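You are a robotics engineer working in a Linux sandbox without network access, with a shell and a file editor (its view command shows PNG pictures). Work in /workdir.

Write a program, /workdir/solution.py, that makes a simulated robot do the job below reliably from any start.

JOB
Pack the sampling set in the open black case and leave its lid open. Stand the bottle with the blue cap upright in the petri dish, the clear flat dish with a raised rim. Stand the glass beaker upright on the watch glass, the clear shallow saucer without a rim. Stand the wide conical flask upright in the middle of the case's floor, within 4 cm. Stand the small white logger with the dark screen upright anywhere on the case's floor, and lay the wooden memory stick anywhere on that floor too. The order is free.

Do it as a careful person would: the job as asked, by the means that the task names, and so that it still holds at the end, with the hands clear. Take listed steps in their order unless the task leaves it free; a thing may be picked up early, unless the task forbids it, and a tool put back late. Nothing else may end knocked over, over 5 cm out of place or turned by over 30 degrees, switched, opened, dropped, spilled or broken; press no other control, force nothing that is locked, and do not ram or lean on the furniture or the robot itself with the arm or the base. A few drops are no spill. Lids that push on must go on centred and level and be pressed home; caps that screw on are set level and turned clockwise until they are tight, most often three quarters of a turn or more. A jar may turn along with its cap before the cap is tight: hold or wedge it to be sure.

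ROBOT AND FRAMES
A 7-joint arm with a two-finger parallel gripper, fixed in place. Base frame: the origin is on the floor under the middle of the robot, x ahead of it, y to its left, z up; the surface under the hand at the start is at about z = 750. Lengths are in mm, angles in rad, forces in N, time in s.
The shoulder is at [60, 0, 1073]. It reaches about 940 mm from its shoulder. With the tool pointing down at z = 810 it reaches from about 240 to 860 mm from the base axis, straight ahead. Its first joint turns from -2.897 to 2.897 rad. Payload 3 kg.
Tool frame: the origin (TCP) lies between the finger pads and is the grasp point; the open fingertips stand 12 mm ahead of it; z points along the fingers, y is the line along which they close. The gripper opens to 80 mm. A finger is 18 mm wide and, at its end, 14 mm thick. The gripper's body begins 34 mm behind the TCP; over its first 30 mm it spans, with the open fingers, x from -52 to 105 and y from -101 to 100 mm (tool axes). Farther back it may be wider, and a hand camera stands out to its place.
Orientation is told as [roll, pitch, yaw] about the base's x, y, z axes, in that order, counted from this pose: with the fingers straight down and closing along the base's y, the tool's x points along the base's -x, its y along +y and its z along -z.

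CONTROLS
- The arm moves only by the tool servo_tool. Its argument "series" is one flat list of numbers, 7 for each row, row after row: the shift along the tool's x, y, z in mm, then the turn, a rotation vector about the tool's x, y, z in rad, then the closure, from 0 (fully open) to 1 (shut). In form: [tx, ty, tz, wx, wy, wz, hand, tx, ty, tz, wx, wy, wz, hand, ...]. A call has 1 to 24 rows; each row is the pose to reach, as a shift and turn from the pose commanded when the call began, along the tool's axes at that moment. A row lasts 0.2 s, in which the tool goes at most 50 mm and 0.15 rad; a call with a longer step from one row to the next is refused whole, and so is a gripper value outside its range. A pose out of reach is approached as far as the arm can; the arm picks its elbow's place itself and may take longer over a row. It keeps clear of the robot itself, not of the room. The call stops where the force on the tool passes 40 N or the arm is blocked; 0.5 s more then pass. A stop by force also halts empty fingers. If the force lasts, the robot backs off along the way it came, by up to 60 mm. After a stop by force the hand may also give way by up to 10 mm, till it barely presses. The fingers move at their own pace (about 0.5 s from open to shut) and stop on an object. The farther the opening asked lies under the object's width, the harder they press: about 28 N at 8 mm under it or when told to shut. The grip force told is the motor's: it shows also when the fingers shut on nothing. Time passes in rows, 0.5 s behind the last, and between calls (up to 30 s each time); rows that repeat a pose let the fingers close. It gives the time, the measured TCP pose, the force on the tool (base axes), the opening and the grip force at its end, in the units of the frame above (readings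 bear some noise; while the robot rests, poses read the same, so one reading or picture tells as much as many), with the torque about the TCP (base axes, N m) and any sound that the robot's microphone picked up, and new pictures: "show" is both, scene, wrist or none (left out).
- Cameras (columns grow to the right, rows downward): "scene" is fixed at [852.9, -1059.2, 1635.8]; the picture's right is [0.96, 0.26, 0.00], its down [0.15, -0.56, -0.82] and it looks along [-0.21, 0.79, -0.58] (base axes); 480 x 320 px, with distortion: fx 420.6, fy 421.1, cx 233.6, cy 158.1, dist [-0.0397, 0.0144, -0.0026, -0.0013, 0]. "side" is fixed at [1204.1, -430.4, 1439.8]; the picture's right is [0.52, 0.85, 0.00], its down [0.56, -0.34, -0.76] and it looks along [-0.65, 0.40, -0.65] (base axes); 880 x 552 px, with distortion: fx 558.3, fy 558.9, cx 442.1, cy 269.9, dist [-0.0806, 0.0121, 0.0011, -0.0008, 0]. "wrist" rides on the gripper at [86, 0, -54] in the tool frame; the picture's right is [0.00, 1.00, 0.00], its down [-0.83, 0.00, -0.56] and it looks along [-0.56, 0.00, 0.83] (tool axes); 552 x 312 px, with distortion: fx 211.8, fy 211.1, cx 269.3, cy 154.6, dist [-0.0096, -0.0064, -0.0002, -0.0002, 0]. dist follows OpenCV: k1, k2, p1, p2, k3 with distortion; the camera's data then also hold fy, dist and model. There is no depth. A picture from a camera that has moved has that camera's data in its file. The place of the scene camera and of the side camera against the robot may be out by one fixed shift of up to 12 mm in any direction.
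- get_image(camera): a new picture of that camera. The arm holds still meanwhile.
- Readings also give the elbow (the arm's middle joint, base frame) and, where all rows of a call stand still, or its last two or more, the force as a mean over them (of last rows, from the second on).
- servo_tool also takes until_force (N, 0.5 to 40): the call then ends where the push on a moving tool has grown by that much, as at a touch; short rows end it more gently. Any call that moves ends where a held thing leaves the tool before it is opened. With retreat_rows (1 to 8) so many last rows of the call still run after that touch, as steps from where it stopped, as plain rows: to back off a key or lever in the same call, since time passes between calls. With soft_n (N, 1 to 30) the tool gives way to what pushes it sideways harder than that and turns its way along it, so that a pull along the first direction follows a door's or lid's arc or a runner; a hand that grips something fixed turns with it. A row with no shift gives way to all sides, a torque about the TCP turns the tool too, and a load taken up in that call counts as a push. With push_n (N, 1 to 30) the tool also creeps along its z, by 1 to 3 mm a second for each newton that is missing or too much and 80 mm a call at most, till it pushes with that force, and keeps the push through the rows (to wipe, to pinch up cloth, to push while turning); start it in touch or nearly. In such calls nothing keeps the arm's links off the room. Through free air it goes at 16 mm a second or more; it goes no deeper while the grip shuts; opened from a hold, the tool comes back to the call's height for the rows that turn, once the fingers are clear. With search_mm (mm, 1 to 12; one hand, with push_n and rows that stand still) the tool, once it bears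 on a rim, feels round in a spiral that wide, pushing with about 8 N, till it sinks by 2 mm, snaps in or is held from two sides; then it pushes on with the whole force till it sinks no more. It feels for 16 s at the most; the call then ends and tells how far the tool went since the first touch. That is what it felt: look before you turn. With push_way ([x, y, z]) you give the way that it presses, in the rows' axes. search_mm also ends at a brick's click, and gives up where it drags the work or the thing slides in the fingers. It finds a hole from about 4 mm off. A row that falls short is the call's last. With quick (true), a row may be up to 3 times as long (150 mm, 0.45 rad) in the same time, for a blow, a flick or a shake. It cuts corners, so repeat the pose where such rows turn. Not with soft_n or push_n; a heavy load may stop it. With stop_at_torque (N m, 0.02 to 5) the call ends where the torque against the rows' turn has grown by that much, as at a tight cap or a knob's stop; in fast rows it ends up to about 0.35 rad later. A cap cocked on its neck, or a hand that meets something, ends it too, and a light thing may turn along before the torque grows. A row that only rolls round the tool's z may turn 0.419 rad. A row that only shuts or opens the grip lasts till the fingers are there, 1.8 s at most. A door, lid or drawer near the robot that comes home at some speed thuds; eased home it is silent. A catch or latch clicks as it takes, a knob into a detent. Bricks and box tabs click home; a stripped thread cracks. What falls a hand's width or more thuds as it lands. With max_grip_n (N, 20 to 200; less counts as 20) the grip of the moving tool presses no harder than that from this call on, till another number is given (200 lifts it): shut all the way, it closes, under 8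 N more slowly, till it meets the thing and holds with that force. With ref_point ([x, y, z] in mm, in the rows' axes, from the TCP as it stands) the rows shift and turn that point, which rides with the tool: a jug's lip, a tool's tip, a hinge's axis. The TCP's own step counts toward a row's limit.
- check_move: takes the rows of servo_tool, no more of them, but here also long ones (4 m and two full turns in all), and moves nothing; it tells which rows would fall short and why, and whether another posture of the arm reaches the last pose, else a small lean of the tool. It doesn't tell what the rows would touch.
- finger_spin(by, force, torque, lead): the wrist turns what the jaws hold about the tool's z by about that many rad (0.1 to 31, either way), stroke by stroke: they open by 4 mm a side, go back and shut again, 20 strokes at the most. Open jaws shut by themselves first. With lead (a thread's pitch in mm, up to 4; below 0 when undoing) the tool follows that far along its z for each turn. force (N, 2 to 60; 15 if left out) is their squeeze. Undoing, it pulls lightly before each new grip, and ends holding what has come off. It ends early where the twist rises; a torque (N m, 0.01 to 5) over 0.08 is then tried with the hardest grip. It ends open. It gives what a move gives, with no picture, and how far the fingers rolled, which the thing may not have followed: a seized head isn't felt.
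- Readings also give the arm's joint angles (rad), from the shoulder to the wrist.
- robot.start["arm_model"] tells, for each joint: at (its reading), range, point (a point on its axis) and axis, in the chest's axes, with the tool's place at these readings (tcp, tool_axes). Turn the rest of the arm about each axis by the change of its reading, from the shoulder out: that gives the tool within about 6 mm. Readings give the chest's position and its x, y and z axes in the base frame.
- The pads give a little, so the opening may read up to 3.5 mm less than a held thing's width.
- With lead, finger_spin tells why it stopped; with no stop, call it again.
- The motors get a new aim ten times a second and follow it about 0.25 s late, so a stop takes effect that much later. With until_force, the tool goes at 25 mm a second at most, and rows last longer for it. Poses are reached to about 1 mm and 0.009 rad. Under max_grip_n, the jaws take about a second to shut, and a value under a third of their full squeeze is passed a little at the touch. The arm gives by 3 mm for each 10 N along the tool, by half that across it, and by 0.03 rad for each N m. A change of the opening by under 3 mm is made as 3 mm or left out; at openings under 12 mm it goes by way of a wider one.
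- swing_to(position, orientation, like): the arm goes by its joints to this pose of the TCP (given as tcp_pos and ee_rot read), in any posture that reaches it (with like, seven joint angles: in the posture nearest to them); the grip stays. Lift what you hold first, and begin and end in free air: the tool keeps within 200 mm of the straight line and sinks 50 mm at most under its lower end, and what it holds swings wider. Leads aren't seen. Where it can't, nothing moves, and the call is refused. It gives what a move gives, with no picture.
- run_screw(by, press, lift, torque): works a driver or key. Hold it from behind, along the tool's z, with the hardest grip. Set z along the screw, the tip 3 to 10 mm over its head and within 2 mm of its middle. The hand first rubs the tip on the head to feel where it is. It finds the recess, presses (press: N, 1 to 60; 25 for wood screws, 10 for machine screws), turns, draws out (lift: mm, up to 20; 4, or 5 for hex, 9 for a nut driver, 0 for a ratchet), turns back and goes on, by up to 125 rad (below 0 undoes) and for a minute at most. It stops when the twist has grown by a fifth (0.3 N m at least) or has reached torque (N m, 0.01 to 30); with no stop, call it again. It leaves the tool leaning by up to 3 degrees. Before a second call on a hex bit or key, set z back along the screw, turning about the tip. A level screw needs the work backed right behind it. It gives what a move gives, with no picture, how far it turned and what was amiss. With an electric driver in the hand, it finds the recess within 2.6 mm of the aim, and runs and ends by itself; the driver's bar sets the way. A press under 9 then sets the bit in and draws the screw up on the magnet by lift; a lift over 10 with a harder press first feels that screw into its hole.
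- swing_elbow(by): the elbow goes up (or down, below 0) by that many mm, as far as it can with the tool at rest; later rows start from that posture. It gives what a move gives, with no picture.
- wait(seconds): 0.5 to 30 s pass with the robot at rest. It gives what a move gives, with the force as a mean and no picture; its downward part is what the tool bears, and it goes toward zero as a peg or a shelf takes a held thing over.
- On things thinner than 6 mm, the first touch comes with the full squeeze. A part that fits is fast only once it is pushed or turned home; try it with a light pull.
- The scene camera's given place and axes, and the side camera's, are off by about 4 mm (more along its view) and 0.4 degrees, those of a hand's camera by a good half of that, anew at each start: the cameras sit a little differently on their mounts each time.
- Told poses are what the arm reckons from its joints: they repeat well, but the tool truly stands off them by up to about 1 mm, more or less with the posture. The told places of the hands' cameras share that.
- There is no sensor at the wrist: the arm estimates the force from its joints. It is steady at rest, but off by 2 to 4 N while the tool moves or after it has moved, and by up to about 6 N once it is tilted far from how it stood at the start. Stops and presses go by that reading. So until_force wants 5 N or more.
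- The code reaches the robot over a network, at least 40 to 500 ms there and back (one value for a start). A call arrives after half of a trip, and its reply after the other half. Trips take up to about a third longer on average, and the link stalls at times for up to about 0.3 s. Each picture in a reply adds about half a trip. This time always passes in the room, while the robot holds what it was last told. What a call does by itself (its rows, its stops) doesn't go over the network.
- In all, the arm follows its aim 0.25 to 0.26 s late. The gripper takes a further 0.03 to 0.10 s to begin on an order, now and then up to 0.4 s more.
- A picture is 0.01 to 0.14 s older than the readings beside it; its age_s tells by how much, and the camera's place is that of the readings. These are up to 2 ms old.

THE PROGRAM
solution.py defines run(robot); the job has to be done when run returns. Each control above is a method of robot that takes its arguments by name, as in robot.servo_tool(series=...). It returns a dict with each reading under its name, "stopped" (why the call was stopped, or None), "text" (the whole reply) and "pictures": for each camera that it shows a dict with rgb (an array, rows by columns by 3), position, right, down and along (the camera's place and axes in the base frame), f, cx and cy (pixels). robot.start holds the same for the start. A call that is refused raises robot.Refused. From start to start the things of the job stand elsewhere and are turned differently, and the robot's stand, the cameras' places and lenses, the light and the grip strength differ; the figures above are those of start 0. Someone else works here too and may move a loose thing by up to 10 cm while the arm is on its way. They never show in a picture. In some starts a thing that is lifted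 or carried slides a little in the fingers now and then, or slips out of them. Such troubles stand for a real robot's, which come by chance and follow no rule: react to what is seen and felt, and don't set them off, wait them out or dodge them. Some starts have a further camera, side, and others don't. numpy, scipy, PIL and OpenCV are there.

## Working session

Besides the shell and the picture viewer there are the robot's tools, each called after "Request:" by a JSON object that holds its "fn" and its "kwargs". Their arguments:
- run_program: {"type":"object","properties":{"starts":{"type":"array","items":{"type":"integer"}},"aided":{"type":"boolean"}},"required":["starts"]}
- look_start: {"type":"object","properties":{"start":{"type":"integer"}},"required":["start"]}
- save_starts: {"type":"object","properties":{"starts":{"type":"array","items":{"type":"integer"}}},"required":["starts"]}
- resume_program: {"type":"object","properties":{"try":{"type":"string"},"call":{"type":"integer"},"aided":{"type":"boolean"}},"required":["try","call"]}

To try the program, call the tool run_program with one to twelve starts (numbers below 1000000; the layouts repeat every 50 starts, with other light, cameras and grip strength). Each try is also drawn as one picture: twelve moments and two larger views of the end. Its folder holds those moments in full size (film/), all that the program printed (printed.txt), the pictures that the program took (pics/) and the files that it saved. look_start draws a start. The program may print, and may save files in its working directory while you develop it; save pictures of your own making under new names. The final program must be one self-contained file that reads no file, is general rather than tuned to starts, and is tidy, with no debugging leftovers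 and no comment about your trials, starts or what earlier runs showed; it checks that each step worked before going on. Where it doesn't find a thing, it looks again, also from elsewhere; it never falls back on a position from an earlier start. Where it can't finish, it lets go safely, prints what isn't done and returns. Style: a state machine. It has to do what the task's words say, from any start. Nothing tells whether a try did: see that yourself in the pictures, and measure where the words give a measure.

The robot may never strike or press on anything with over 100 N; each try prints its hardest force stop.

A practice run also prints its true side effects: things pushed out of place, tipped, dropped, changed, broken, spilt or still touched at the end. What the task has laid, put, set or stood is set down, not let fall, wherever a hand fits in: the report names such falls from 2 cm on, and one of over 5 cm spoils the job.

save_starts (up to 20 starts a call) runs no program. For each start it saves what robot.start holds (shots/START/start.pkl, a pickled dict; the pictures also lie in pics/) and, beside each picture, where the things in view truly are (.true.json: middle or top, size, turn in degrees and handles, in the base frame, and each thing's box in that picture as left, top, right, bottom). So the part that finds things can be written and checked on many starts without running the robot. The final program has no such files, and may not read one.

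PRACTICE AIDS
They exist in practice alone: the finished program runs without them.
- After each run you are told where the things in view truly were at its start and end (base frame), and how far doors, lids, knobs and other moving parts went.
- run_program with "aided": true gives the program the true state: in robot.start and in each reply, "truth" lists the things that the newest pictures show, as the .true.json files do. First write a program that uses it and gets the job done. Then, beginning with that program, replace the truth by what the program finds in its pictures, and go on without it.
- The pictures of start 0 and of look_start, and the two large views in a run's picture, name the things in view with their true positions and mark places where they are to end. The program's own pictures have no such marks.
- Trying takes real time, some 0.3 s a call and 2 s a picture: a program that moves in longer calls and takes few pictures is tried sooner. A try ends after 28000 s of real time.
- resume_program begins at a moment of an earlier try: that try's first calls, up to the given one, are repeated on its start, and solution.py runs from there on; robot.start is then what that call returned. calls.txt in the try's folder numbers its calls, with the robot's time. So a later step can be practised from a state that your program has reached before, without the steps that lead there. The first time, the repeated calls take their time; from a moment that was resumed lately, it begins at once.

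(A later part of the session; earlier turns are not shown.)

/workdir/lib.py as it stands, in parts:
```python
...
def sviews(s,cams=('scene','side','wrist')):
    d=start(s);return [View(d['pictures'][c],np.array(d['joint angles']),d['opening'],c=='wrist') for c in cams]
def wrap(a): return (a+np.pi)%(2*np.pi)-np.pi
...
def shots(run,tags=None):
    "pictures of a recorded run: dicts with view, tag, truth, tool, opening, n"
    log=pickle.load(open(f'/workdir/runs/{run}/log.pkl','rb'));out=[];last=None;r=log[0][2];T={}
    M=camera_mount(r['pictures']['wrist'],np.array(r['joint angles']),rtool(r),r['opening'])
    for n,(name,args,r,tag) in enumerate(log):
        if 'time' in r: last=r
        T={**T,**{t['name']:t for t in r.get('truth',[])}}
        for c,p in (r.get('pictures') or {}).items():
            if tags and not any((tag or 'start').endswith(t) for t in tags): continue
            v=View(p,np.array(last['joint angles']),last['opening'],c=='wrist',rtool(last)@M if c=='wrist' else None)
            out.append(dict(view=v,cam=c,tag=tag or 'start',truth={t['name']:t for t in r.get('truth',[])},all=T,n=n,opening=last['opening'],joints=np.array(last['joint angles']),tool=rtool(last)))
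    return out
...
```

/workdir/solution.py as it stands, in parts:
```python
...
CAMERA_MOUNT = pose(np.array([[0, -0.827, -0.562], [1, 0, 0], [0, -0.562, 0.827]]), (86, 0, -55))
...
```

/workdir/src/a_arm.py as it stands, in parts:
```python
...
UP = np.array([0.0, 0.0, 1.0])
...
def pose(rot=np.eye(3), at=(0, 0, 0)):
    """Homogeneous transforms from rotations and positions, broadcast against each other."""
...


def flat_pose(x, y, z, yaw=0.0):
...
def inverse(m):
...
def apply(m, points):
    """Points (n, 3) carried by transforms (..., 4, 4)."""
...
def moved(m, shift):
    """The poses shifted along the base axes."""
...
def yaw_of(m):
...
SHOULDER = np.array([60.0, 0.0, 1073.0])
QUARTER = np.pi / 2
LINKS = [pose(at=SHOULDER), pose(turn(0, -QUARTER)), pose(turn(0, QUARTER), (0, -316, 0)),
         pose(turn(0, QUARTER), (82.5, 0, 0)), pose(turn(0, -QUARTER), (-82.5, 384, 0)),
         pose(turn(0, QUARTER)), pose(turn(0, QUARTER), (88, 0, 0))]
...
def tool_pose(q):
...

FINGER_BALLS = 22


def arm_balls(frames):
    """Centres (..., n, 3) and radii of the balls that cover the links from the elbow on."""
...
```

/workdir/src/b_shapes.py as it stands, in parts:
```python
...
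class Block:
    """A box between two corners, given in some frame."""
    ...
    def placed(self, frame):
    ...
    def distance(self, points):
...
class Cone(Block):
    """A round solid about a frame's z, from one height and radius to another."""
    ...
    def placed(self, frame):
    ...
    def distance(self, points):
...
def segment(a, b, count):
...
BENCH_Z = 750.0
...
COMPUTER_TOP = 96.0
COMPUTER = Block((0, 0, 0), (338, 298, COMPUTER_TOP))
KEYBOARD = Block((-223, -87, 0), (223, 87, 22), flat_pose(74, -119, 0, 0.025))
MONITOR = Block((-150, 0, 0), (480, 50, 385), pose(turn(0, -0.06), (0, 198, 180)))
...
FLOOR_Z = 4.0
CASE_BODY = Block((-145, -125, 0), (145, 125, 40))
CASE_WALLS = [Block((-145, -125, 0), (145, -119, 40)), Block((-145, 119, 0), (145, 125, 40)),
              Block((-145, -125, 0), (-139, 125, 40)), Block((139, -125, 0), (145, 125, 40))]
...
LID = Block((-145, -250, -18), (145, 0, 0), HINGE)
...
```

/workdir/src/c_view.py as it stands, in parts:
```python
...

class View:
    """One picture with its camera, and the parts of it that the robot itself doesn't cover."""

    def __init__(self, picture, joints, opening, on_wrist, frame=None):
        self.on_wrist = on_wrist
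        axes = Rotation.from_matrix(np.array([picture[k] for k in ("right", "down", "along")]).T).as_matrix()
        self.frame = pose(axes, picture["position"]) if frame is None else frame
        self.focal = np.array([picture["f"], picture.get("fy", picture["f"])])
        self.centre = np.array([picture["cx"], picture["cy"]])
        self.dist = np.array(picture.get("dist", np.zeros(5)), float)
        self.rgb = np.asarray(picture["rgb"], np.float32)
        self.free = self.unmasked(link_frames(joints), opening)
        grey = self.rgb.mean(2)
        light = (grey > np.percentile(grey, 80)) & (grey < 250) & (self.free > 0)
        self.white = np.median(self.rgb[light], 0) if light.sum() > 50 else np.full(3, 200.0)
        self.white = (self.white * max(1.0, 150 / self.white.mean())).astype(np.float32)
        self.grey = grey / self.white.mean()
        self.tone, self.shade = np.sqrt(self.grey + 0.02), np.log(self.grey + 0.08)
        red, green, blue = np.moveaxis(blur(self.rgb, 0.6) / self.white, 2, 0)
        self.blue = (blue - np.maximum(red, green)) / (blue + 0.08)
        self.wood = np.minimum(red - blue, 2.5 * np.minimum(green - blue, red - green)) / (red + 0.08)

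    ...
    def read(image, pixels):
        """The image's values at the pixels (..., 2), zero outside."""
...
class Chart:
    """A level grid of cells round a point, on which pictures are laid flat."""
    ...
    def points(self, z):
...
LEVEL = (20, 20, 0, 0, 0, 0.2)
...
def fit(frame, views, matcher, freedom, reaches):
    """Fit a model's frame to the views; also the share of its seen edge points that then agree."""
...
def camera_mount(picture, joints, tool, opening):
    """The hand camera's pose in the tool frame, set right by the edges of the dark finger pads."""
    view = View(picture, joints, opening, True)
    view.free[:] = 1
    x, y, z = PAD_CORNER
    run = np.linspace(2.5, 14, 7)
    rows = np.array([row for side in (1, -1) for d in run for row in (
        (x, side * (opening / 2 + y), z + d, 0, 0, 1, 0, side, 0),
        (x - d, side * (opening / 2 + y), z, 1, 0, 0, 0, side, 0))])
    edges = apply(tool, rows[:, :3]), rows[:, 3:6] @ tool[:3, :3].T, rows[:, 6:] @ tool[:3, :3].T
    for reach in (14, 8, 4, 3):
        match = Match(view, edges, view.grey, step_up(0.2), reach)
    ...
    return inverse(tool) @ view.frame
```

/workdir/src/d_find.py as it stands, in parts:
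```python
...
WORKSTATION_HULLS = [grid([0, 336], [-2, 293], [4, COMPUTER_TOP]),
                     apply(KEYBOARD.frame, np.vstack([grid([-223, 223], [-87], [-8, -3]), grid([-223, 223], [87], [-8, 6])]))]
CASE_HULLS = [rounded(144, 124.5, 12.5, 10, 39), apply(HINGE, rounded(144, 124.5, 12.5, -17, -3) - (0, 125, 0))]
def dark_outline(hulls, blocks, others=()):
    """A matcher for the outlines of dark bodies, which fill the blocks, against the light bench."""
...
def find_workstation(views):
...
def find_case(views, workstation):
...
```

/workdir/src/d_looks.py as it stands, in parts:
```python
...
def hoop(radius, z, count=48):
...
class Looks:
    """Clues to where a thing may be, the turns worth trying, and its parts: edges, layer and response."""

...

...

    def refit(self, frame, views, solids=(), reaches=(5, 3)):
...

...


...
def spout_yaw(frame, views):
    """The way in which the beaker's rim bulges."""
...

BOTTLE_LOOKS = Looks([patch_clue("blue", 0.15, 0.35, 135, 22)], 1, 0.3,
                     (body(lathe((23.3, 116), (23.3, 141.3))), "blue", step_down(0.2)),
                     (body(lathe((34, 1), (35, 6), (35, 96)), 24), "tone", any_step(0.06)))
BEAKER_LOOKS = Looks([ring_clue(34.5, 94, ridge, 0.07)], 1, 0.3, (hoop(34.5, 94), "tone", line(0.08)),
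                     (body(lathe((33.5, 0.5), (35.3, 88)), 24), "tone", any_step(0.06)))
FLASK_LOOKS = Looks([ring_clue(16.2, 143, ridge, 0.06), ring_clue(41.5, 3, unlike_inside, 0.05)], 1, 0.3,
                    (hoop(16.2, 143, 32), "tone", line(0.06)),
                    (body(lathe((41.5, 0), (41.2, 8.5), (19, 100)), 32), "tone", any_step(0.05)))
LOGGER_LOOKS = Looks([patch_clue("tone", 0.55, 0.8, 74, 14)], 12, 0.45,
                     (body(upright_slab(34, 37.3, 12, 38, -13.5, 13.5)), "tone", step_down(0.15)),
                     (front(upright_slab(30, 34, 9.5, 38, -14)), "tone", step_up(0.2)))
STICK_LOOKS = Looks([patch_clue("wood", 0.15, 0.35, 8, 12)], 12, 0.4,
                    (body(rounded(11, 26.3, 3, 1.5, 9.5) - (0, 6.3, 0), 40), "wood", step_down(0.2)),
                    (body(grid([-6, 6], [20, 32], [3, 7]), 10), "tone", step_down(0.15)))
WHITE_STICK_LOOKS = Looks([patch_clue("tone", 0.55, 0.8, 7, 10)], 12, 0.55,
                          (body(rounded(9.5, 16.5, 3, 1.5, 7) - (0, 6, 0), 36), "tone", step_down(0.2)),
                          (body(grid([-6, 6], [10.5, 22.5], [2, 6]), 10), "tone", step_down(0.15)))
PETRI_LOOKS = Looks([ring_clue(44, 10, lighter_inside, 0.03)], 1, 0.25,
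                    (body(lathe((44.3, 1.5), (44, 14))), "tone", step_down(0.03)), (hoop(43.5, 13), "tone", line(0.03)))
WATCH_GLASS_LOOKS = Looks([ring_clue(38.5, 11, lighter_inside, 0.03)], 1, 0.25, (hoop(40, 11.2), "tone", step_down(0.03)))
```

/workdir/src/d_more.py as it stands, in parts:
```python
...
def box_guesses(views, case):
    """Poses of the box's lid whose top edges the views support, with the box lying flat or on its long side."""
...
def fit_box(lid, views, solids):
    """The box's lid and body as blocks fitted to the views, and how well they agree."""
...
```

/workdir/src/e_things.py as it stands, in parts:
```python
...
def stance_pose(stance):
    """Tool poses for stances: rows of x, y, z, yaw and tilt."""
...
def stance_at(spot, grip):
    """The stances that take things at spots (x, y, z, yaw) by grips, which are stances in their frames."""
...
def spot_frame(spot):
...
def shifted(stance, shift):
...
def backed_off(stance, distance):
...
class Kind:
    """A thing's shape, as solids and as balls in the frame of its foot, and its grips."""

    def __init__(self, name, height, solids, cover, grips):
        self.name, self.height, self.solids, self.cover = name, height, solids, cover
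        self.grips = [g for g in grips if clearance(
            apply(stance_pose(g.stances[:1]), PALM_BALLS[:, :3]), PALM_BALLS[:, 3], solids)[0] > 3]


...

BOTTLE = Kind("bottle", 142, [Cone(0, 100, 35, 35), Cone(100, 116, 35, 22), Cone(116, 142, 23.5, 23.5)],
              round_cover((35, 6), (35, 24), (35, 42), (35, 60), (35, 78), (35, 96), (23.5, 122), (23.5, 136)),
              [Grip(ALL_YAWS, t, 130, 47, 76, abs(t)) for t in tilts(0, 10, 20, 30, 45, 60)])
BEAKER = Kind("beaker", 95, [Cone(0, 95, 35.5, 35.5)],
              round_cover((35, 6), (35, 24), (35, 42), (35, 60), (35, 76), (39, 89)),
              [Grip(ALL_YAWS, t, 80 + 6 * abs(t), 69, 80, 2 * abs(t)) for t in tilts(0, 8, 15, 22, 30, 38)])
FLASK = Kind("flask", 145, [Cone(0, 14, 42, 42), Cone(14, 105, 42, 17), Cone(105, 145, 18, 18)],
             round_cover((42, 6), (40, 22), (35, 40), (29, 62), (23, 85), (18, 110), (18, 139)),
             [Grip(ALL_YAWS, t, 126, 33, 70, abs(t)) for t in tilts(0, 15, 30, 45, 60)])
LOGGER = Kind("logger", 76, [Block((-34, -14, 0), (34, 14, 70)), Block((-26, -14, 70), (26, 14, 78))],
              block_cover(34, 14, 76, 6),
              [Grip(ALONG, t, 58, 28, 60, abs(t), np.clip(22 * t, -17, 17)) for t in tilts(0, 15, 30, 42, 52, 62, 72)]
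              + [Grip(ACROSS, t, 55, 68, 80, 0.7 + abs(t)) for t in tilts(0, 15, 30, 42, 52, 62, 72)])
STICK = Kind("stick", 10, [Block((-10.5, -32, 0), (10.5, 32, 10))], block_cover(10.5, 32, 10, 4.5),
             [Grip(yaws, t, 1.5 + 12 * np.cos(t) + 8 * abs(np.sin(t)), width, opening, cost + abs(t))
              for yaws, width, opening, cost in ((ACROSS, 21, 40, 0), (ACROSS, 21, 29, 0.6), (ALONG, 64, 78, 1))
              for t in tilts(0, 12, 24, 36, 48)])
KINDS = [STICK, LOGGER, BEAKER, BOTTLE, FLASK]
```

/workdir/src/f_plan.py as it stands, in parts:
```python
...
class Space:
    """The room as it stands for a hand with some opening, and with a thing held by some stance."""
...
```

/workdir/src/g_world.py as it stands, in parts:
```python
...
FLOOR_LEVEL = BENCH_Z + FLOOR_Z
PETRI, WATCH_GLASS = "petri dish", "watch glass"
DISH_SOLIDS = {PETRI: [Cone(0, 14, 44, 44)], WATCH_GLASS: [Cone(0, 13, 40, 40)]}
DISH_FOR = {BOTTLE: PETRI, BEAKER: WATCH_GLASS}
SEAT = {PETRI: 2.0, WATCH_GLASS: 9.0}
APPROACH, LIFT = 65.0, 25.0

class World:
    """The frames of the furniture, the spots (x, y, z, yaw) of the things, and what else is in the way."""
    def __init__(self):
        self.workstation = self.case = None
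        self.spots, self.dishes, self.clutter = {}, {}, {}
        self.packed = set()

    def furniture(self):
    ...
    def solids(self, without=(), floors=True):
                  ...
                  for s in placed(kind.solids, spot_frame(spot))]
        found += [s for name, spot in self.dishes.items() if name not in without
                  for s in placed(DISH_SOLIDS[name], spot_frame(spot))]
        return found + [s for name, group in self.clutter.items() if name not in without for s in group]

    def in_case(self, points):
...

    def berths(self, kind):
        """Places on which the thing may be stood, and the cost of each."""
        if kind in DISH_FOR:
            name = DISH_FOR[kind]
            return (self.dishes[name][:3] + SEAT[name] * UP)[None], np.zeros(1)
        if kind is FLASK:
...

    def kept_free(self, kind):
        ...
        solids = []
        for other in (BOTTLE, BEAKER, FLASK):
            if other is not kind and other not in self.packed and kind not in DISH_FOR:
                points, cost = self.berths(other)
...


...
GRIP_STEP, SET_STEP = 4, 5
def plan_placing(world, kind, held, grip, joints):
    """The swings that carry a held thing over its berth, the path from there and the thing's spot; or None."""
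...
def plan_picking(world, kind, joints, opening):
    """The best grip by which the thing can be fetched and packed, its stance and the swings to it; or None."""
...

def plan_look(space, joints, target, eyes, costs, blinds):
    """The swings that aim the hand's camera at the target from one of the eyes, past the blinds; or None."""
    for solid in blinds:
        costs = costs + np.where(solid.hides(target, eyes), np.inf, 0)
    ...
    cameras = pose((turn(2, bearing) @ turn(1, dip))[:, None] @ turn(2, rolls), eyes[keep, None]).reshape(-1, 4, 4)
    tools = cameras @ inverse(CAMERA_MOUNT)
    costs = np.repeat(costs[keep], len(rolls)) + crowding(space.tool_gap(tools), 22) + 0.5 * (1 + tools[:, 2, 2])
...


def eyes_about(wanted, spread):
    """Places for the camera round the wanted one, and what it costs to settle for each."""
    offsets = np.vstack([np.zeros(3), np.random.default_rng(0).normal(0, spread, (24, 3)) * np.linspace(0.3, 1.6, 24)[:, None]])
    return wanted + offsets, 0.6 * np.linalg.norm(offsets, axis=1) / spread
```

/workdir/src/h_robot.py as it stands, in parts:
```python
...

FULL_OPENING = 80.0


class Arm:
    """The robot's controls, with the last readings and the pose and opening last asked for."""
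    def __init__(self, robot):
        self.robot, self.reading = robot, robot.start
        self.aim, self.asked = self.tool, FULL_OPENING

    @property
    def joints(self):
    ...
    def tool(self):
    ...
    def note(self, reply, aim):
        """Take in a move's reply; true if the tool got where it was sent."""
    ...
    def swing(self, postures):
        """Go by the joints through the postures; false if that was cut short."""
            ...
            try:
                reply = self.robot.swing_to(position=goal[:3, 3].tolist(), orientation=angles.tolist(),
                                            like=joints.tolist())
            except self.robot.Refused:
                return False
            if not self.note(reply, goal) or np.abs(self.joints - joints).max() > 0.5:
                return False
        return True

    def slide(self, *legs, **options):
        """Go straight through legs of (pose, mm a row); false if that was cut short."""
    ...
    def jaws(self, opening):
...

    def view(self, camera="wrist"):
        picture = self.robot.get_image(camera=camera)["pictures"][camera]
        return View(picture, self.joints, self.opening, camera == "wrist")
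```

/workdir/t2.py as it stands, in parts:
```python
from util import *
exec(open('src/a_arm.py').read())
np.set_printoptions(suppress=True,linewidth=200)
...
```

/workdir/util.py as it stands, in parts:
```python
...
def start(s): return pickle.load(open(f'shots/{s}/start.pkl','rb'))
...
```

```bash
cd /workdir && python - <<'E'
import re
def sub(f,a,b,n=1):
    s=open(f).read();assert a in s,(f,a);open(f,'w').write(s.replace(a,b) if n==0 else s.replace(a,b,n))
# looks thresholds
f='src/d_looks.py'
sub(f,'135, 22)], 1, 0.3,','135, 22)], 1, 0.55,')
sub(f,'ridge, 0.07)], 1, 0.3,','ridge, 0.07)], 1, 0.55,')
sub(f,'unlike_inside, 0.05)], 1, 0.3,','unlike_inside, 0.05)], 1, 0.55,')
sub(f,'74, 14)], 12, 0.45,','74, 14)], 12, 0.55,')
sub(f,'8, 12)], 12, 0.4,','8, 12)], 12, 0.5,')
sub(f,'7, 10)], 12, 0.55,','7, 10)], 12, 0.62,')
sub(f,'lighter_inside, 0.03)], 1, 0.25,\n','lighter_inside, 0.03)], 1, 0.3,\n')
sub(f,'lighter_inside, 0.03)], 1, 0.25, (hoop(40','lighter_inside, 0.03)], 1, 0.6, (hoop(40')
sub(f,'''"""Clues to where a thing may be, the turns worth trying, and its parts: edges, layer and response."""''',
'''"""Clues to where a thing may be, the turns worth trying, the least fit, and its parts: edges, layer and response."""''')
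f='src/e_things.py'
sub(f,'''    """A thing's shape, as solids and as balls in the frame of its foot, and its grips."""

    def __init__(self, name, height, solids, cover, grips):
        self.name, self.height, self.solids, self.cover = name, height, solids, cover
''','''    """A thing's looks, its shape as solids and as balls in the frame of its foot, and its grips."""

    def __init__(self, name, looks, solids, cover=None, grips=()):
        self.name, self.looks, self.solids, self.cover = name, looks, solids, cover
        self.radius, self.height = solids[0].half[:2].min(), solids[-1].frame[2, 3] + solids[-1].half[2]
''')
sub(f,'"bottle", 142,','"bottle", BOTTLE_LOOKS,');sub(f,'"beaker", 95,','"beaker", BEAKER_LOOKS,');sub(f,'"flask", 145,','"flask", FLASK_LOOKS,')
sub(f,'"logger", 76,','"logger", LOGGER_LOOKS,');sub(f,'"stick", 10,','"wooden memory stick", STICK_LOOKS,')
sub(f,'KINDS = [STICK, LOGGER, BEAKER, BOTTLE, FLASK]','''WHITE_STICK = Kind("white memory stick", WHITE_STICK_LOOKS, [Block((-9.5, -22.5, 0), (9.5, 22.5, 8))])
PETRI = Kind("petri dish", PETRI_LOOKS, [Cone(0, 14, 44, 44)])
WATCH_GLASS = Kind("watch glass", WATCH_GLASS_LOOKS, [Cone(0, 13, 40, 40)])

PACKING_ORDER = [STICK, LOGGER, BEAKER, BOTTLE, FLASK]
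DISH_FOR = {BOTTLE: PETRI, BEAKER: WATCH_GLASS}
SEAT = {PETRI: 4.0, WATCH_GLASS: 9.0}''')
f='src/g_world.py'
sub(f,'''PETRI, WATCH_GLASS = "petri dish", "watch glass"
DISH_SOLIDS = {PETRI: [Cone(0, 14, 44, 44)], WATCH_GLASS: [Cone(0, 13, 40, 40)]}
DISH_FOR = {BOTTLE: PETRI, BEAKER: WATCH_GLASS}
SEAT = {PETRI: 2.0, WATCH_GLASS: 9.0}
''','')
sub(f,'''        self.spots, self.dishes, self.clutter = {}, {}, {}
        self.packed = set()
''','''        self.spots, self.packed = {}, set()
        self.box, self.unseen = [], [Block((-2000, -2000, 0), (2000, 2000, 175), pose(at=BENCH_Z * UP))]
''')
sub(f,'''        found += [s for name, spot in self.dishes.items() if name not in without
                  for s in placed(DISH_SOLIDS[name], spot_frame(spot))]
        return found + [s for name, group in self.clutter.items() if name not in without for s in group]
''','''        return found + self.box + self.unseen

    def blinds(self):
        """The solids that may hide things from a camera."""
        return placed([COMPUTER, MONITOR], self.workstation) + placed(CASE_WALLS + [LID], self.case) + self.box

    def ground(self, chart, dishes=True):
        """The level on which a thing would stand in each cell."""
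        cells, level = chart.points(BENCH_Z + 10), np.full(chart.shape, BENCH_Z)
        tops = [(KEYBOARD.placed(self.workstation), 24), (COMPUTER.placed(self.workstation), COMPUTER_TOP),
                (CASE_BODY.placed(self.case), FLOOR_Z)]
        tops += [(dish.solids[0].placed(spot_frame(self.spots[dish])), FLOOR_Z + SEAT[dish])
                 for dish in SEAT if dishes and dish in self.spots]
        for solid, top in tops:
            level[solid.distance(cells) < 3] = BENCH_Z + top
        return level
''')
sub(f,'''            name = DISH_FOR[kind]
            return (self.dishes[name][:3] + SEAT[name] * UP)[None], np.zeros(1)''','''            dish = DISH_FOR[kind]
            return (self.spots[dish][:3] + SEAT[dish] * UP)[None], np.zeros(1)''')
sub(f,'''        for other in (BOTTLE, BEAKER, FLASK):
            if other is not kind and other not in self.packed and kind not in DISH_FOR:''','''        for other in (BOTTLE, BEAKER, FLASK):
            if other is not kind and other not in self.packed and self.has_berth(other):''')
sub(f,'''    def berths(self, kind):''','''    def has_berth(self, kind):
        return kind not in DISH_FOR or DISH_FOR[kind] in self.spots

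    def in_place(self, kind):
        """Whether the thing is known to stand where the job wants it."""
        if kind not in self.spots or not self.has_berth(kind):
            return False
        spot = self.spots[kind]
        if kind in DISH_FOR:
            return np.linalg.norm(spot[:2] - self.spots[DISH_FOR[kind]][:2]) < 10
        x, y, z = self.in_case(spot[None, :3])[0]
        return abs(z - FLOOR_Z) < 2 and (np.hypot(x, y) < 38 if kind is FLASK else abs(x) < 130 and abs(y) < 110)

    def berths(self, kind):''')
sub(f,'def plan_look(space, joints, target, eyes, costs, blinds):\n    """The swings that aim the hand\'s camera at the target from one of the eyes, past the blinds; or None."""\n    for solid in blinds:',
'''def plan_look(world, joints, mount, target, eye):
    """The swings that aim the hand's camera at the target from near the eye; or None."""
    space = Space(world.solids(), FULL_OPENING)
    offsets = np.random.default_rng(0).normal(0, 40, (25, 3)) * np.append(0, np.linspace(0.3, 1.6, 24))[:, None]
    eyes, costs = eye + offsets, np.linalg.norm(offsets, axis=1) / 67
    for solid in world.blinds():''')
sub(f,'inverse(CAMERA_MOUNT)','inverse(mount)')
s=open(f).read();s=s[:s.index('\n\ndef eyes_about')];open(f,'w').write(s)
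sub('src/h_robot.py','FULL_OPENING = 80.0\n\n\n','')
sub('src/a_arm.py','FINGER_BALLS = 22\n\n\n','')
sub('src/a_arm.py','QUARTER = np.pi / 2\n','QUARTER = np.pi / 2\nFULL_OPENING = 80.0\n')
f='src/h_robot.py'
sub(f,'''        self.aim, self.asked = self.tool, FULL_OPENING
''','''        self.aim, self.asked = self.tool, FULL_OPENING
        self.mount = camera_mount(robot.start["pictures"]["wrist"], self.joints, self.tool, self.opening)
''')
sub(f,'''                reply = self.robot.swing_to(position=goal[:3, 3].tolist(), orientation=angles.tolist(),
                                            like=joints.tolist())
            except self.robot.Refused:
                return False
            if not self.note(reply, goal) or np.abs(self.joints - joints).max() > 0.5:
''','''                arrived = self.note(self.robot.swing_to(position=goal[:3, 3].tolist(), orientation=angles.tolist(),
                                                        like=joints.tolist()), goal)
            except self.robot.Refused:
                arrived = self.slide(*[(tool, 25) for tool in tool_pose(segment(self.joints, joints, 9)[1:])])
            if not arrived or np.abs(self.joints - joints).max() > 0.5:
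''')
sub(f,'''    def view(self, camera="wrist"):
        picture = self.robot.get_image(camera=camera)["pictures"][camera]
        return View(picture, self.joints, self.opening, camera == "wrist")''','''    def views_in(self, reply):
        return [View(picture, self.joints, self.opening, self.tool @ self.mount if camera == "wrist" else None)
                for camera, picture in reply["pictures"].items()]

    def view(self):
        return self.views_in(self.robot.get_image(camera="wrist"))[0]''')
f='src/c_view.py'
sub(f,'''    def __init__(self, picture, joints, opening, on_wrist, frame=None):
        self.on_wrist = on_wrist
        axes = Rotation.from_matrix(np.array([picture[k] for k in ("right", "down", "along")]).T).as_matrix()
        self.frame = pose(axes, picture["position"]) if frame is None else frame
''','''    def __init__(self, picture, joints, opening, on_wrist_at=None):
        self.on_wrist = on_wrist_at is not None
        self.frame = on_wrist_at if self.on_wrist else told_frame(picture)
''')
sub(f,'''class View:''','''def told_frame(picture):
    axes = np.array([picture[k] for k in ("right", "down", "along")]).T
    return pose(Rotation.from_matrix(axes).as_matrix(), picture["position"])


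class View:''')
sub(f,'view = View(picture, joints, opening, True)','view = View(picture, joints, opening, told_frame(picture))')
sub('lib.py',"d['opening'],c=='wrist') for","d['opening'],told_frame(d['pictures'][c]) if c=='wrist' else None) for")
sub('lib.py',"last['opening'],c=='wrist',rtool","last['opening'],rtool")
E
cat > src/i_scout.py <<'E'


# ---------------------------------------------------------------- looking for things

# Stops of the hand's camera: what it aims at and from where, in the frame of the workstation, the case or a thing.
BENCH_STOPS = [((x, y, 0), (x, y, z)) for x, y, z in (
    (0, -400, 440), (80, -700, 440), (230, -720, 400), (-20, -550, 330), (250, -350, 400),
    (0, -300, 350), (50, -800, 350), (330, -620, 400), (-130, -350, 400))]
COMPUTER_STOPS = [((x, 70, 96), eye) for x, eye in (
    (170, (100, -60, 340)), (170, (260, -60, 340)), (80, (40, -20, 300)), (260, (220, -20, 290)), (170, (170, 20, 330)))]
CASE_STOPS = [((0, 20, 10), eye) for eye in (
    (-150, -40, 330), (0, -170, 330), (150, -40, 330), (0, -10, 340), (-130, -130, 290), (130, -130, 290))]
CLOSE_STOPS = [((0, 0, 40), eye) for eye in (
    (-70, 70, 300), (-70, -70, 300), (20, 0, 330), (-160, 0, 270), (30, 130, 320), (30, -130, 320), (-40, 0, 430))]


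class Scout:
    """Finds the things, taking the hand's camera to where it needs pictures from."""

    def __init__(self, arm, world):
        self.arm, self.world = arm, world
        self.evidence = {}

    def find_furniture(self):
        """Find the workstation and the case, rising and looking to both sides as far as that needs it."""
        views, high = self.arm.views_in(self.arm.robot.start), self.arm.stance
        high[2] = max(high[2], 1170)
        for yaws in ((), (0.9, -0.9), (0.0, 1.5, -1.5)):
            for high[3] in yaws:
                self.arm.slide((moved(self.arm.aim, (high[2] - self.arm.aim[2, 3]) * UP), 30), (stance_pose(high), 30))
                views.append(self.arm.view())
            self.world.workstation, first = find_workstation(views)
            self.world.case, second = find_case(views, self.world.workstation)
            if min(first, second) > 0.33:
                return True
        return min(first, second) > 0.2

    def refit_furniture(self, views):
        world = self.world
        for name, hulls, blocks in (("case", CASE_HULLS, [CASE_BODY, LID]), ("workstation", WORKSTATION_HULLS, [COMPUTER, KEYBOARD])):
            others = world.blinds()[:2] if name == "case" else placed([CASE_BODY, LID], world.case)
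            frame, agreed = fit(getattr(world, name), views, dark_outline(hulls, blocks, others + world.box), LEVEL, (8, 5, 3))
            if agreed > 0.3:
                setattr(world, name, frame)

    def tour(self, frame, stops, least):
        """Look from the stops in turn; from the least number on, yield the pictures taken so far."""
        views = []
        for stop in stops:
            swings = plan_look(self.world, self.arm.joints, self.arm.mount, *apply(frame, stop))
            if swings is not None and self.arm.swing(swings):
                views.append(self.arm.view())
                if len(views) >= least:
                    yield views
        if 0 < len(views) < least:
            yield views

    def seek(self, kind, views, middle, reach, level=None):
        """Search the pictures for the thing, within reach of the middle and on that level if one is given."""
        world, chart = self.world, Chart(middle, reach, 1.5 if kind in SEAT else 2)
        ground = world.ground(chart, dishes=kind not in SEAT)
        allowed = np.ones(chart.shape, bool) if level is None else ground == level
        for other, spot in world.spots.items():
            if other is not kind and (other in SEAT) == (kind in SEAT):
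                allowed &= np.linalg.norm(chart.xy - spot[:2], axis=-1) > other.radius + kind.radius - 6
        frame, agreed = kind.looks.search(views, chart, ground, allowed, world.blinds())
        if agreed >= kind.looks.least:
            self.evidence[kind] = list(views)
            self.settle(kind, frame)
        return agreed >= kind.looks.least

    def settle(self, kind, frame):
        yaw = spout_yaw(frame, self.evidence[kind]) if kind is BEAKER else yaw_of(frame)
        self.world.spots[kind] = np.array([*frame[:3, 3], yaw])

    def seek_missing(self, kinds, *where):
        """Seek those of the kinds that aren't known yet; true once all are."""
        return all([kind in self.world.spots or self.seek(kind, *where) for kind in kinds])

    def find_vessels(self):
        for views in self.tour(self.world.workstation, BENCH_STOPS, 2):
            self.refit_furniture(views)
            middle = apply(self.world.workstation, [(150, -530, 0)])[0]
            if self.seek_missing([BOTTLE, BEAKER, FLASK], views[-3:], middle, 520, BENCH_Z):
                break

    def find_small_things(self):
        middle = apply(self.world.workstation, [(170, 110, 0)])[0]
        for views in self.tour(self.world.workstation, COMPUTER_STOPS, 2):
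            where = views[-3:], middle, 230, BENCH_Z + COMPUTER_TOP
            if self.seek_missing([LOGGER, STICK], *where):
                self.seek(WHITE_STICK, *where)
                break

    def find_in_case(self):
        """Find the dishes, and the black box if it is in the case."""
        world = self.world
        for views in self.tour(world.case, CASE_STOPS, 4):
            self.refit_furniture(views)
            world.box, agreed = find_box(views, world.case)
            if self.seek_missing([WATCH_GLASS, PETRI], views[-4:], world.case[:2, 3], 180, FLOOR_LEVEL) and abs(agreed - 0.58) > 0.05:
                break

    def find_again(self, kind, near):
        """Look from above for a thing that should be near that point; true if it is found."""
        frame = flat_pose(*near[:3], np.arctan2(near[1], near[0]))
        return any(self.seek(kind, views[-3:], near, 170) for views in self.tour(frame, CLOSE_STOPS, 2))

    def confirm(self, kind, view, least, leeway):
        """Whether the picture shows the thing at its spot, which is then fitted anew to all pictures that do."""
        known, blinds = spot_frame(self.world.spots[kind]), self.world.blinds()
        frame, agreed = kind.looks.refit(known, [view], blinds)
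        if agreed < least or np.linalg.norm(frame[:3, 3] - known[:3, 3]) > leeway:
            return False
        self.evidence[kind].append(view)
        self.settle(kind, kind.looks.refit(frame, self.evidence[kind], blinds)[0])
        return True
E
cat >> src/d_more.py <<'E'


def find_box(views, case):
    """The box's blocks, or none if it isn't in the case, and how well the best guess agrees with the views."""
    solids = placed(CASE_WALLS + [LID], case)
    blocks, agreed = max((fit_box(lid, views, solids) for _, lid in box_guesses(views, case)), key=lambda f: f[1])
    return (blocks if agreed > 0.58 else []), agreed
E
cat > src/j_job.py <<'E'


# ---------------------------------------------------------------- the job

MOST_ATTEMPTS = 7


class Packer:
    """The job as a state machine: each state is a method that returns the next one, or None at the end."""

    def __init__(self, robot):
        self.arm, self.world = Arm(robot), World()
        self.scout = Scout(self.arm, self.world)
        self.attempts = dict.fromkeys(PACKING_ORDER, 0)
        self.kind = self.grip = self.held = self.swings = self.path = self.berth = None

    def run(self):
        state = self.survey
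        while state:
            state = state()

    def survey(self):
        """Find the furniture, the things to pack, and what is in the case."""
        if not self.scout.find_furniture():
            return self.finish
        self.scout.find_vessels()
        self.scout.find_small_things()
        self.scout.find_in_case()
        self.world.unseen = []
        return self.choose

    def choose(self):
        """Take up the first thing that is still to be packed and can be."""
        world = self.world
        for kind in PACKING_ORDER:
            if kind not in world.packed and kind in world.spots and world.has_berth(kind) and self.attempts[kind] < MOST_ATTEMPTS:
                plan = plan_picking(world, kind, self.arm.joints, self.arm.opening)
                if plan:
                    self.kind, (self.grip, self.held, self.swings) = kind, plan[:3]
                    self.attempts[kind] += 1
                    return self.approach
        return self.review

    def approach(self):
        """Bring the open hand before the thing and see that it is still there."""
        arm, kind, spot = self.arm, self.kind, self.world.spots[self.kind]
        if arm.asked < self.grip.opening:
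            arm.jaws(self.grip.opening)
        if not arm.swing(self.swings):
            return self.choose
        view = arm.view()
        if not self.scout.confirm(kind, view, *((0.42, 3) if self.attempts[kind] == 1 else (0.2, 5))):
            return self.relocate
        if kind is BEAKER:
            turned = self.world.spots[kind][3] - spot[3]
            self.held = stance_at((0, 0, 0, -turned), self.held)
            if abs(np.sin(self.held[3])) > 0.87:
                return self.choose
        return self.grasp

    def relocate(self):
        """Look for a thing that wasn't where it was thought to be."""
        if not self.scout.find_again(self.kind, self.world.spots[self.kind]):
            del self.world.spots[self.kind]
        elif self.world.in_place(self.kind):
            self.world.packed.add(self.kind)
        return self.choose

    def grasp(self):
        """Close the hand on the thing and lift it."""
        arm, stance = self.arm, stance_at(self.world.spots[self.kind], self.held)
        if arm.asked != self.grip.opening:
            arm.jaws(self.grip.opening)
        arm.slide((stance_pose(backed_off(stance, 30)), 12))
        arm.slide((stance_pose(stance), 5), until_force=7)
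        if np.linalg.norm(arm.tool[:3, 3] - stance[:3]) < 3:
            arm.jaws(0)
            if self.holding() and arm.slide((stance_pose(shifted(stance, LIFT * UP)), 8)) and self.holding():
                return self.carry
        self.let_go()
        return self.relocate

    def holding(self):
        return abs(self.arm.opening - self.grip.width) < 6

    def let_go(self):
        self.arm.jaws(self.grip.opening)
        self.arm.slide((stance_pose(backed_off(self.arm.stance, APPROACH)), 12))

    def carry(self):
        """Swing the thing over its berth."""
        for _ in range(4):
            plan = plan_placing(self.world, self.kind, self.held, self.grip, self.arm.joints)
            if not plan:
                break
            swings, self.path, self.berth = plan
            arrived = self.arm.swing(swings)
            if not self.holding():
                return self.recover
            if arrived:
                self.arm.view()
                return self.set_down
        return self.finish

    def set_down(self):
        """Lower the thing till it touches, and let go."""
        arm, low = self.arm, self.path[SET_STEP]
        arm.slide(*[(stance_pose(stance), 12) for stance in self.path[1:4]])
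        arm.view()
        arm.slide((stance_pose(shifted(low, 5 * UP)), 3), (stance_pose(shifted(low, -8 * UP)), 1), until_force=5)
        self.let_go()
        self.world.spots[self.kind], self.scout.evidence[self.kind] = self.berth, []
        return self.check

    def check(self):
        """See that the thing stands where it should."""
        if self.scout.confirm(self.kind, self.arm.view(), 0.3, 6) and self.world.in_place(self.kind):
            self.world.packed.add(self.kind)
            return self.choose
        return self.relocate

    def recover(self):
        """Look for a thing that has slipped out of the hand."""
        self.world.spots[self.kind] = np.array([*self.arm.tool[:2, 3], BENCH_Z, 0])
        self.arm.jaws(FULL_OPENING)
        return self.relocate

    def review(self):
        """Look the case over from above."""
        self.arm.jaws(FULL_OPENING)
        for views in self.scout.tour(self.world.case, CASE_STOPS[4:], 2):
            pass
        return self.finish

    def finish(self):
        left = [kind.name for kind in PACKING_ORDER if kind not in self.world.packed]
        print("Not done: " + ", ".join(left) if left else "All five things are packed.")


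def run(robot):
    Packer(robot).run()
E
cat > x/dev.py <<'E'
import pickle,time,traceback
NAMES={'water bottle':BOTTLE,'lab beaker':BEAKER,'conical flask':FLASK,'room logger':LOGGER,'wooden memory stick':STICK,'petri dish':PETRI,'watch glass':WATCH_GLASS,'white memory stick':WHITE_STICK}
TN={v:k for k,v in NAMES.items()}
class Rec:
    def __init__(self,robot):
        self.r=robot;self.start=robot.start;self.Refused=robot.Refused;self.log=[('start',{},robot.start,'')];self.T={};self.tag='';self.f=open('log.txt','w');self.cur=None;self.up(robot.start);self.notes=[]
    def up(self,r):
        for t in r.get('truth',[]):
            n=t['name'];o=self.T.get(n);c=lambda t:np.array(t.get('centre',t.get('top')))
            if o and n!='cap' and 'key' not in n and (np.abs(c(o)-c(t)).max()>3 or abs(o.get('tilt',0)-t.get('tilt',0))>3) and not(n==self.cur and self.tag.split()[0] in('grasp','carry','set_down','check')):
                self.say('  MOVED',n,c(o),c(t),t.get('tilt'));self.notes.append(f'moved {n} {np.linalg.norm(c(o)-c(t)):.0f} t{t.get("tilt")} @{self.tag}')
            self.T[n]=t
    def say(self,*a): print(*a,file=self.f,flush=True)
    def __getattr__(self,n):
        def call(**k):
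            try: r=getattr(self.r,n)(**k)
            except self.Refused as e: self.say('REFUSED',n,e);self.notes.append('refused');raise
            self.log.append((n,k,r,self.tag))
            if 'time' in r:
                st=r['stopped'] or ''
                if st and 'as much as was asked' not in st: self.notes.append(f'stop@{self.tag}:{st[:60]}')
                self.say('   ',len(self.log)-1,n[:5],round(r['time']),r['tcp_pos'],r['force'],r['opening'],r['finger_force'],st[:100],[l[:90] for l in r['text'].split('\n') if l.split(':')[0] not in ('time','tcp_pos','ee_rot','force','wrist_torque','opening','finger_force','joint angles','elbow','chest position','chest axes','mean force',"joints allow a turn about the tool's z of") and not l.startswith('stopped') and l] or '')
            else:
                t=[t for t in r.get('truth',[]) if t['name']==self.cur]
                self.say('   ',len(self.log)-1,'pic',*([t[0]['centre'],t[0]['foot_top_z'],t[0]['yaw'],t[0]['tilt']] if t else []))
            self.up(r)
            return r
        return call
def err(R,kind,frame):
    t=R.T.get(TN.get(kind))
    if not t: return '?'
    e=frame[:2,3]-t['centre'][:2];y=np.degrees(yaw_of(frame))-t['yaw']
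    return f'e{e} z{frame[2,3]-t["foot_top_z"][0]:.0f}'+(f' y{(y+180)%360-180:.0f}' if kind in(LOGGER,STICK,WHITE_STICK) else '')
def spy(R):
    kind_of={k.looks:k for k in NAMES.values()}
    search,confirm,box,pick,fw,fc=Looks.search,Scout.confirm,find_box,plan_picking,find_workstation,find_case
    def s(self,views,*a,**k):
        t0=time.time();f,g=search(self,views,*a,**k);kd=kind_of.get(self);R.say('  search',kd and kd.name,len(views),f'{g:.2f}',err(R,kd,f),f'{time.time()-t0:.1f}s');return f,g
    def c(self,kind,view,*a):
        known=spot_frame(self.world.spots[kind]);f,g=kind.looks.refit(known,[view],self.world.blinds());ok=confirm(self,kind,view,*a)
        R.say('  confirm',kind.name,ok,f'{g:.2f} shift {np.linalg.norm((f-known)[:3,3]):.1f}','single',err(R,kind,f),'now',err(R,kind,spot_frame(self.world.spots[kind])),f'spout {(np.degrees(self.world.spots[kind][3])-R.T.get(TN[kind],{}).get("yaw",0))%360-180:.0f}' if kind is BEAKER else '');return ok
    def b(*a):
        r=box(*a);R.say('  box',f'{r[1]:.2f}',r[0] and r[0][0].frame[:3,3],[(t['centre'],t['tilt']) for n,t in R.T.items() if 'box' in n]);return r
    def p(w,k,*a):
        t0=time.time();r=pick(w,k,*a);R.say('  plan',k.name,r and f'w{r[0].width} tilt{np.degrees(r[1][4]):.0f} n{len(r[2])}',f'{time.time()-t0:.0f}s')
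        if not r: R.notes.append('noplan '+k.name[:6])
        return r
    def w(*a): r=fw(*a);R.say('  ws',r[0][:2,3],f'{np.degrees(yaw_of(r[0])):.1f} {r[1]:.2f}');return r
    def cs(*a): r=fc(*a);R.say('  case',r[0][:2,3],f'{np.degrees(yaw_of(r[0])):.1f} {r[1]:.2f}',R.T.get('tool case'));return r
    Looks.search,Scout.confirm=s,c;globals().update(find_box=b,plan_picking=p,find_workstation=w,find_case=cs)
def verdict(R):
    T=R.T;out=[]
    try:
        t=T['tool case'];c=t.get('centre',t.get('top'));C=flat_pose(c[0],c[1],750,np.radians(t['yaw']))
        for k in PACKING_ORDER:
            t=T[TN[k]];p=apply(inverse(C),[t['centre']])[0];z=t['foot_top_z'][0]
            d=np.linalg.norm(np.array(t['centre'][:2])-T[TN[DISH_FOR[k]]]['centre'][:2]) if k in DISH_FOR else np.hypot(*p[:2])
            ok=t['tilt']<5 and (d<9 if k in DISH_FOR else abs(z-754)<2 and (d<40 if k is FLASK else abs(p[0])<130 and abs(p[1])<110))
            out.append(f'{k.name[:3]}'+(f'{d:.0f}' if k not in(STICK,LOGGER) else '')+('' if ok else f'!BAD(z{z:.0f},t{t["tilt"]})'))
    except KeyError as e: out.append(f'no truth {e}')
    return ' '.join(out)
def run(robot):
    np.set_printoptions(suppress=True,precision=1,linewidth=250)
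    R=Rec(robot);spy(R);t0=time.time();states=[];worlds=[]
    try:
        P=Packer(R);state=P.survey
        while state:
            R.cur=TN.get(P.kind);R.tag=state.__name__+' '+(P.kind.name.split()[-1] if P.kind else '');R.say(R.tag)
            w=P.world;worlds.append(dict(tag=R.tag,n=len(R.log),ws=w.workstation,case=w.case,spots={k.name:v for k,v in w.spots.items()},packed=[k.name for k in w.packed],box=[(b.half,b.frame) for b in w.box],joints=P.arm.joints,opening=P.arm.opening,held=P.held))
            if state.__name__ not in('survey','choose','approach','grasp','carry','set_down','check','review','finish'): R.notes.append(R.tag)
            state=state()
    except Exception: R.say(traceback.format_exc());R.notes.append('CRASH '+traceback.format_exc().split('\n')[-2])
    finally:
        pickle.dump(R.log,open('log.pkl','wb'));pickle.dump(worlds,open('worlds.pkl','wb'))
        R.say('SUMMARY',verdict(R),f'{time.time()-t0:.0f}s calls{len(R.log)}','; '.join(R.notes))
E
python build.py x/dev.py && python -c "import solution"
```

```text
(no output)
```

Request:
{"fn": "run_program", "kwargs": {"starts": [103,108], "aided": true}}

```text
start 103: the program crashed; ended at 0 s after 0 calls; force stops 0; side effects: none; picture: runs/008_start103/film.png
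truly, at the start (base frame, mm): wooden memory stick middle [728.0, 195.0, 851.0], turned -56.0 degrees; tool case top [544.0, -233.0, 754.0], turned -135.0 degrees; room logger middle [912.0, 29.0, 884.0], turned 9.0 degrees; water bottle middle [344.0, -160.0, 818.0], turned -96.0 degrees; petri dish middle [656.0, -217.0, 761.0], turned -45.0 degrees; lab beaker middle [360.0, -7.0, 797.0], turned 82.0 degrees; watch glass middle [529.0, -345.0, 759.0], turned -45.0 degrees; conical flask middle [302.0, -404.0, 822.0], turned 56.0 degrees; cap middle [344.0, -160.0, 879.0], turned -96.0 degrees; space key middle [551.0, 120.0, 771.0], slid to -0.0 (shut 0.0, open 3.0); tool case lid middle [642.0, -330.0, 933.0], turned to 100.0 degrees (shut 0.0, open 100.0); second alt key middle [603.0, 71.0, 771.0], slid to -0.0 (shut 0.0, open 3.0); sys key middle [620.0, 54.0, 771.0], slid to -0.0 (shut 0.0, open 3.0); tool case middle [544.0, -233.0, 770.0], turned -135.0 degrees; menu key middle [637.0, 38.0, 771.0], slid to -0.0 (shut 0.0, open 3.0); letter n key middle [576.0, 122.0, 771.0], slid to -0.0 (shut 0.0, open 3.0)
truly, at the end (base frame, mm): wooden memory stick middle [728.0, 195.0, 851.0], turned -56.0 degrees; tool case top [544.0, -233.0, 754.0], turned -135.0 degrees; room logger middle [912.0, 29.0, 884.0], turned 9.0 degrees; water bottle middle [344.0, -160.0, 818.0], turned -96.0 degrees; petri dish middle [656.0, -217.0, 761.0], turned -45.0 degrees; lab beaker middle [360.0, -7.0, 797.0], turned 82.0 degrees; watch glass middle [529.0, -345.0, 759.0], turned -45.0 degrees; conical flask middle [302.0, -404.0, 822.0], turned 56.0 degrees; cap middle [344.0, -160.0, 879.0], turned -96.0 degrees; space key middle [551.0, 120.0, 771.0], slid to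 -0.0 (shut 0.0, open 3.0); tool case lid middle [642.0, -330.0, 933.0], turned to 100.0 degrees (shut 0.0, open 100.0); second alt key middle [603.0, 71.0, 771.0], slid to -0.0 (shut 0.0, open 3.0); sys key middle [620.0, 54.0, 771.0], slid to -0.0 (shut 0.0, open 3.0); tool case middle [544.0, -233.0, 770.0], turned -135.0 degrees; menu key middle [637.0, 38.0, 771.0], slid to -0.0 (shut 0.0, open 3.0); letter n key middle [576.0, 122.0, 771.0], slid to -0.0 (shut 0.0, open 3.0)
truly, parts that move: space key slides from 0 (shut) to 3 (open) mm: -0 at the start, -0 to -0 on the way, -0 at the end; tool case lid turns from 0 (shut) to 100 (open) degrees: 100 at the start, 100 to 100 on the way, 100 at the end; second alt key slides from 0 (shut) to 3 (open) mm: -0 at the start, -0 to -0 on the way, -0 at the end; sys key slides from 0 (shut) to 3 (open) mm: -0 at the start, -0 to -0 on the way, -0 at the end; menu key slides from 0 (shut) to 3 (open) mm: -0 at the start, -0 to -0 on the way, -0 at the end; letter n key slides from 0 (shut) to 3 (open) mm: -0 at the start, -0 to -0 on the way, -0 at the end
Traceback (most recent call last):
  File "solution.py", line 1750, in run
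    R=Rec(robot);spy(R);t0=time.time();states=[];worlds=[]
  File "solution.py", line 1692, in __init__
    self.r=robot;self.start=robot.start;self.Refused=robot.Refused;self.log=[('start',{},robot.start,'')];self.T={};self.tag='';self.f=open('log.txt','w');self.cur=None;self.up(robot.start);self.notes=[]
                                                                                                                                                                         ~~~~~~~^^^^^^^^^^^^^
  File "solution.py", line 1697, in up
    self.say('  MOVED',n,c(o),c(t),t.get('tilt'));self.notes.append(f'moved {n} {np.linalg.norm(c(o)-c(t)):.0f} t{t.get("tilt")} @{self.tag}')
                                                  ^^^^^^^^^^^^^^^^^
AttributeError: 'function' object has no attribute 'append'

start 108: the program ran to its end; ended at 122 s after 69 calls; force stops 0; side effects: none; picture: runs/008_start108/film.png
truly, at the start (base frame, mm): wooden memory stick middle [374.0, 680.0, 851.0], turned -8.0 degrees; tool case top [600.0, 170.0, 754.0], turned -90.0 degrees; room logger middle [647.0, 623.0, 884.0], turned -17.0 degrees; water bottle middle [399.0, 56.0, 818.0], turned -84.0 degrees; petri dish middle [668.0, 260.0, 761.0], turned 0.0 degrees; lab beaker middle [318.0, 245.0, 797.0], turned -25.0 degrees; watch glass middle [668.0, 80.0, 759.0], turned 0.0 degrees; conical flask middle [354.0, -112.0, 822.0], turned -85.0 degrees; cap middle [399.0, 56.0, 879.0], turned -84.0 degrees
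truly, at the end (base frame, mm): wooden memory stick middle [374.0, 680.0, 851.0], turned -8.0 degrees; tool case top [600.0, 170.0, 754.0], turned -90.0 degrees; room logger middle [647.0, 623.0, 884.0], turned -17.0 degrees; water bottle middle [666.0, 258.0, 826.0], turned 142.0 degrees; petri dish middle [668.0, 260.0, 761.0], turned 0.0 degrees; lab beaker middle [670.0, 79.0, 811.0], turned 166.0 degrees; watch glass middle [668.0, 80.0, 759.0], turned 0.0 degrees; conical flask middle [592.0, 168.0, 826.0], turned -55.0 degrees; tool case lid middle [738.0, 170.0, 933.0], turned to 100.0 degrees (shut 0.0, open 100.0); cap middle [666.0, 258.0, 886.0], turned 142.0 degrees; tool case middle [600.0, 170.0, 770.0], turned -90.0 degrees; 10 mm spanner middle [740.0, 224.0, 842.0], turned 92.0 degrees; small black box middle [752.0, 218.0, 792.0], turned -90.0 degrees; black box lid middle [764.0, 218.0, 793.0], turned -90.0 degrees; vial cap middle [850.0, 154.0, 782.0], turned 0.0 degrees; vial cap middle [850.0, 197.0, 782.0], turned 0.0 degrees
truly, parts that move: tool case lid turns from 0 (shut) to 100 (open) degrees: 100 at the start, 100 to 100 on the way, 100 at the end; second alt key slides from 0 (shut) to 3 (open) mm: -0 at the start, -0 to -0 on the way, -0 at the end; space key slides from 0 (shut) to 3 (open) mm: -0 at the start, -0 to -0 on the way, -0 at the end; sys key slides from 0 (shut) to 3 (open) mm: -0 at the start, -0 to -0 on the way, -0 at the end; menu key slides from 0 (shut) to 3 (open) mm: -0 at the start, -0 to -0 on the way, -0 at the end; comma key slides from 0 (shut) to 3 (open) mm: -0 at the start, -0 to -0 on the way, -0 at the end; letter m key slides from 0 (shut) to 3 (open) mm: -0 at the start, -0 to -0 on the way, -0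 at the end; pad zero key slides from 0 (shut) to 3 (open) mm: -0 at the start, -0 to -0 on the way, -0 at the end
Not done: wooden memory stick, logger
```

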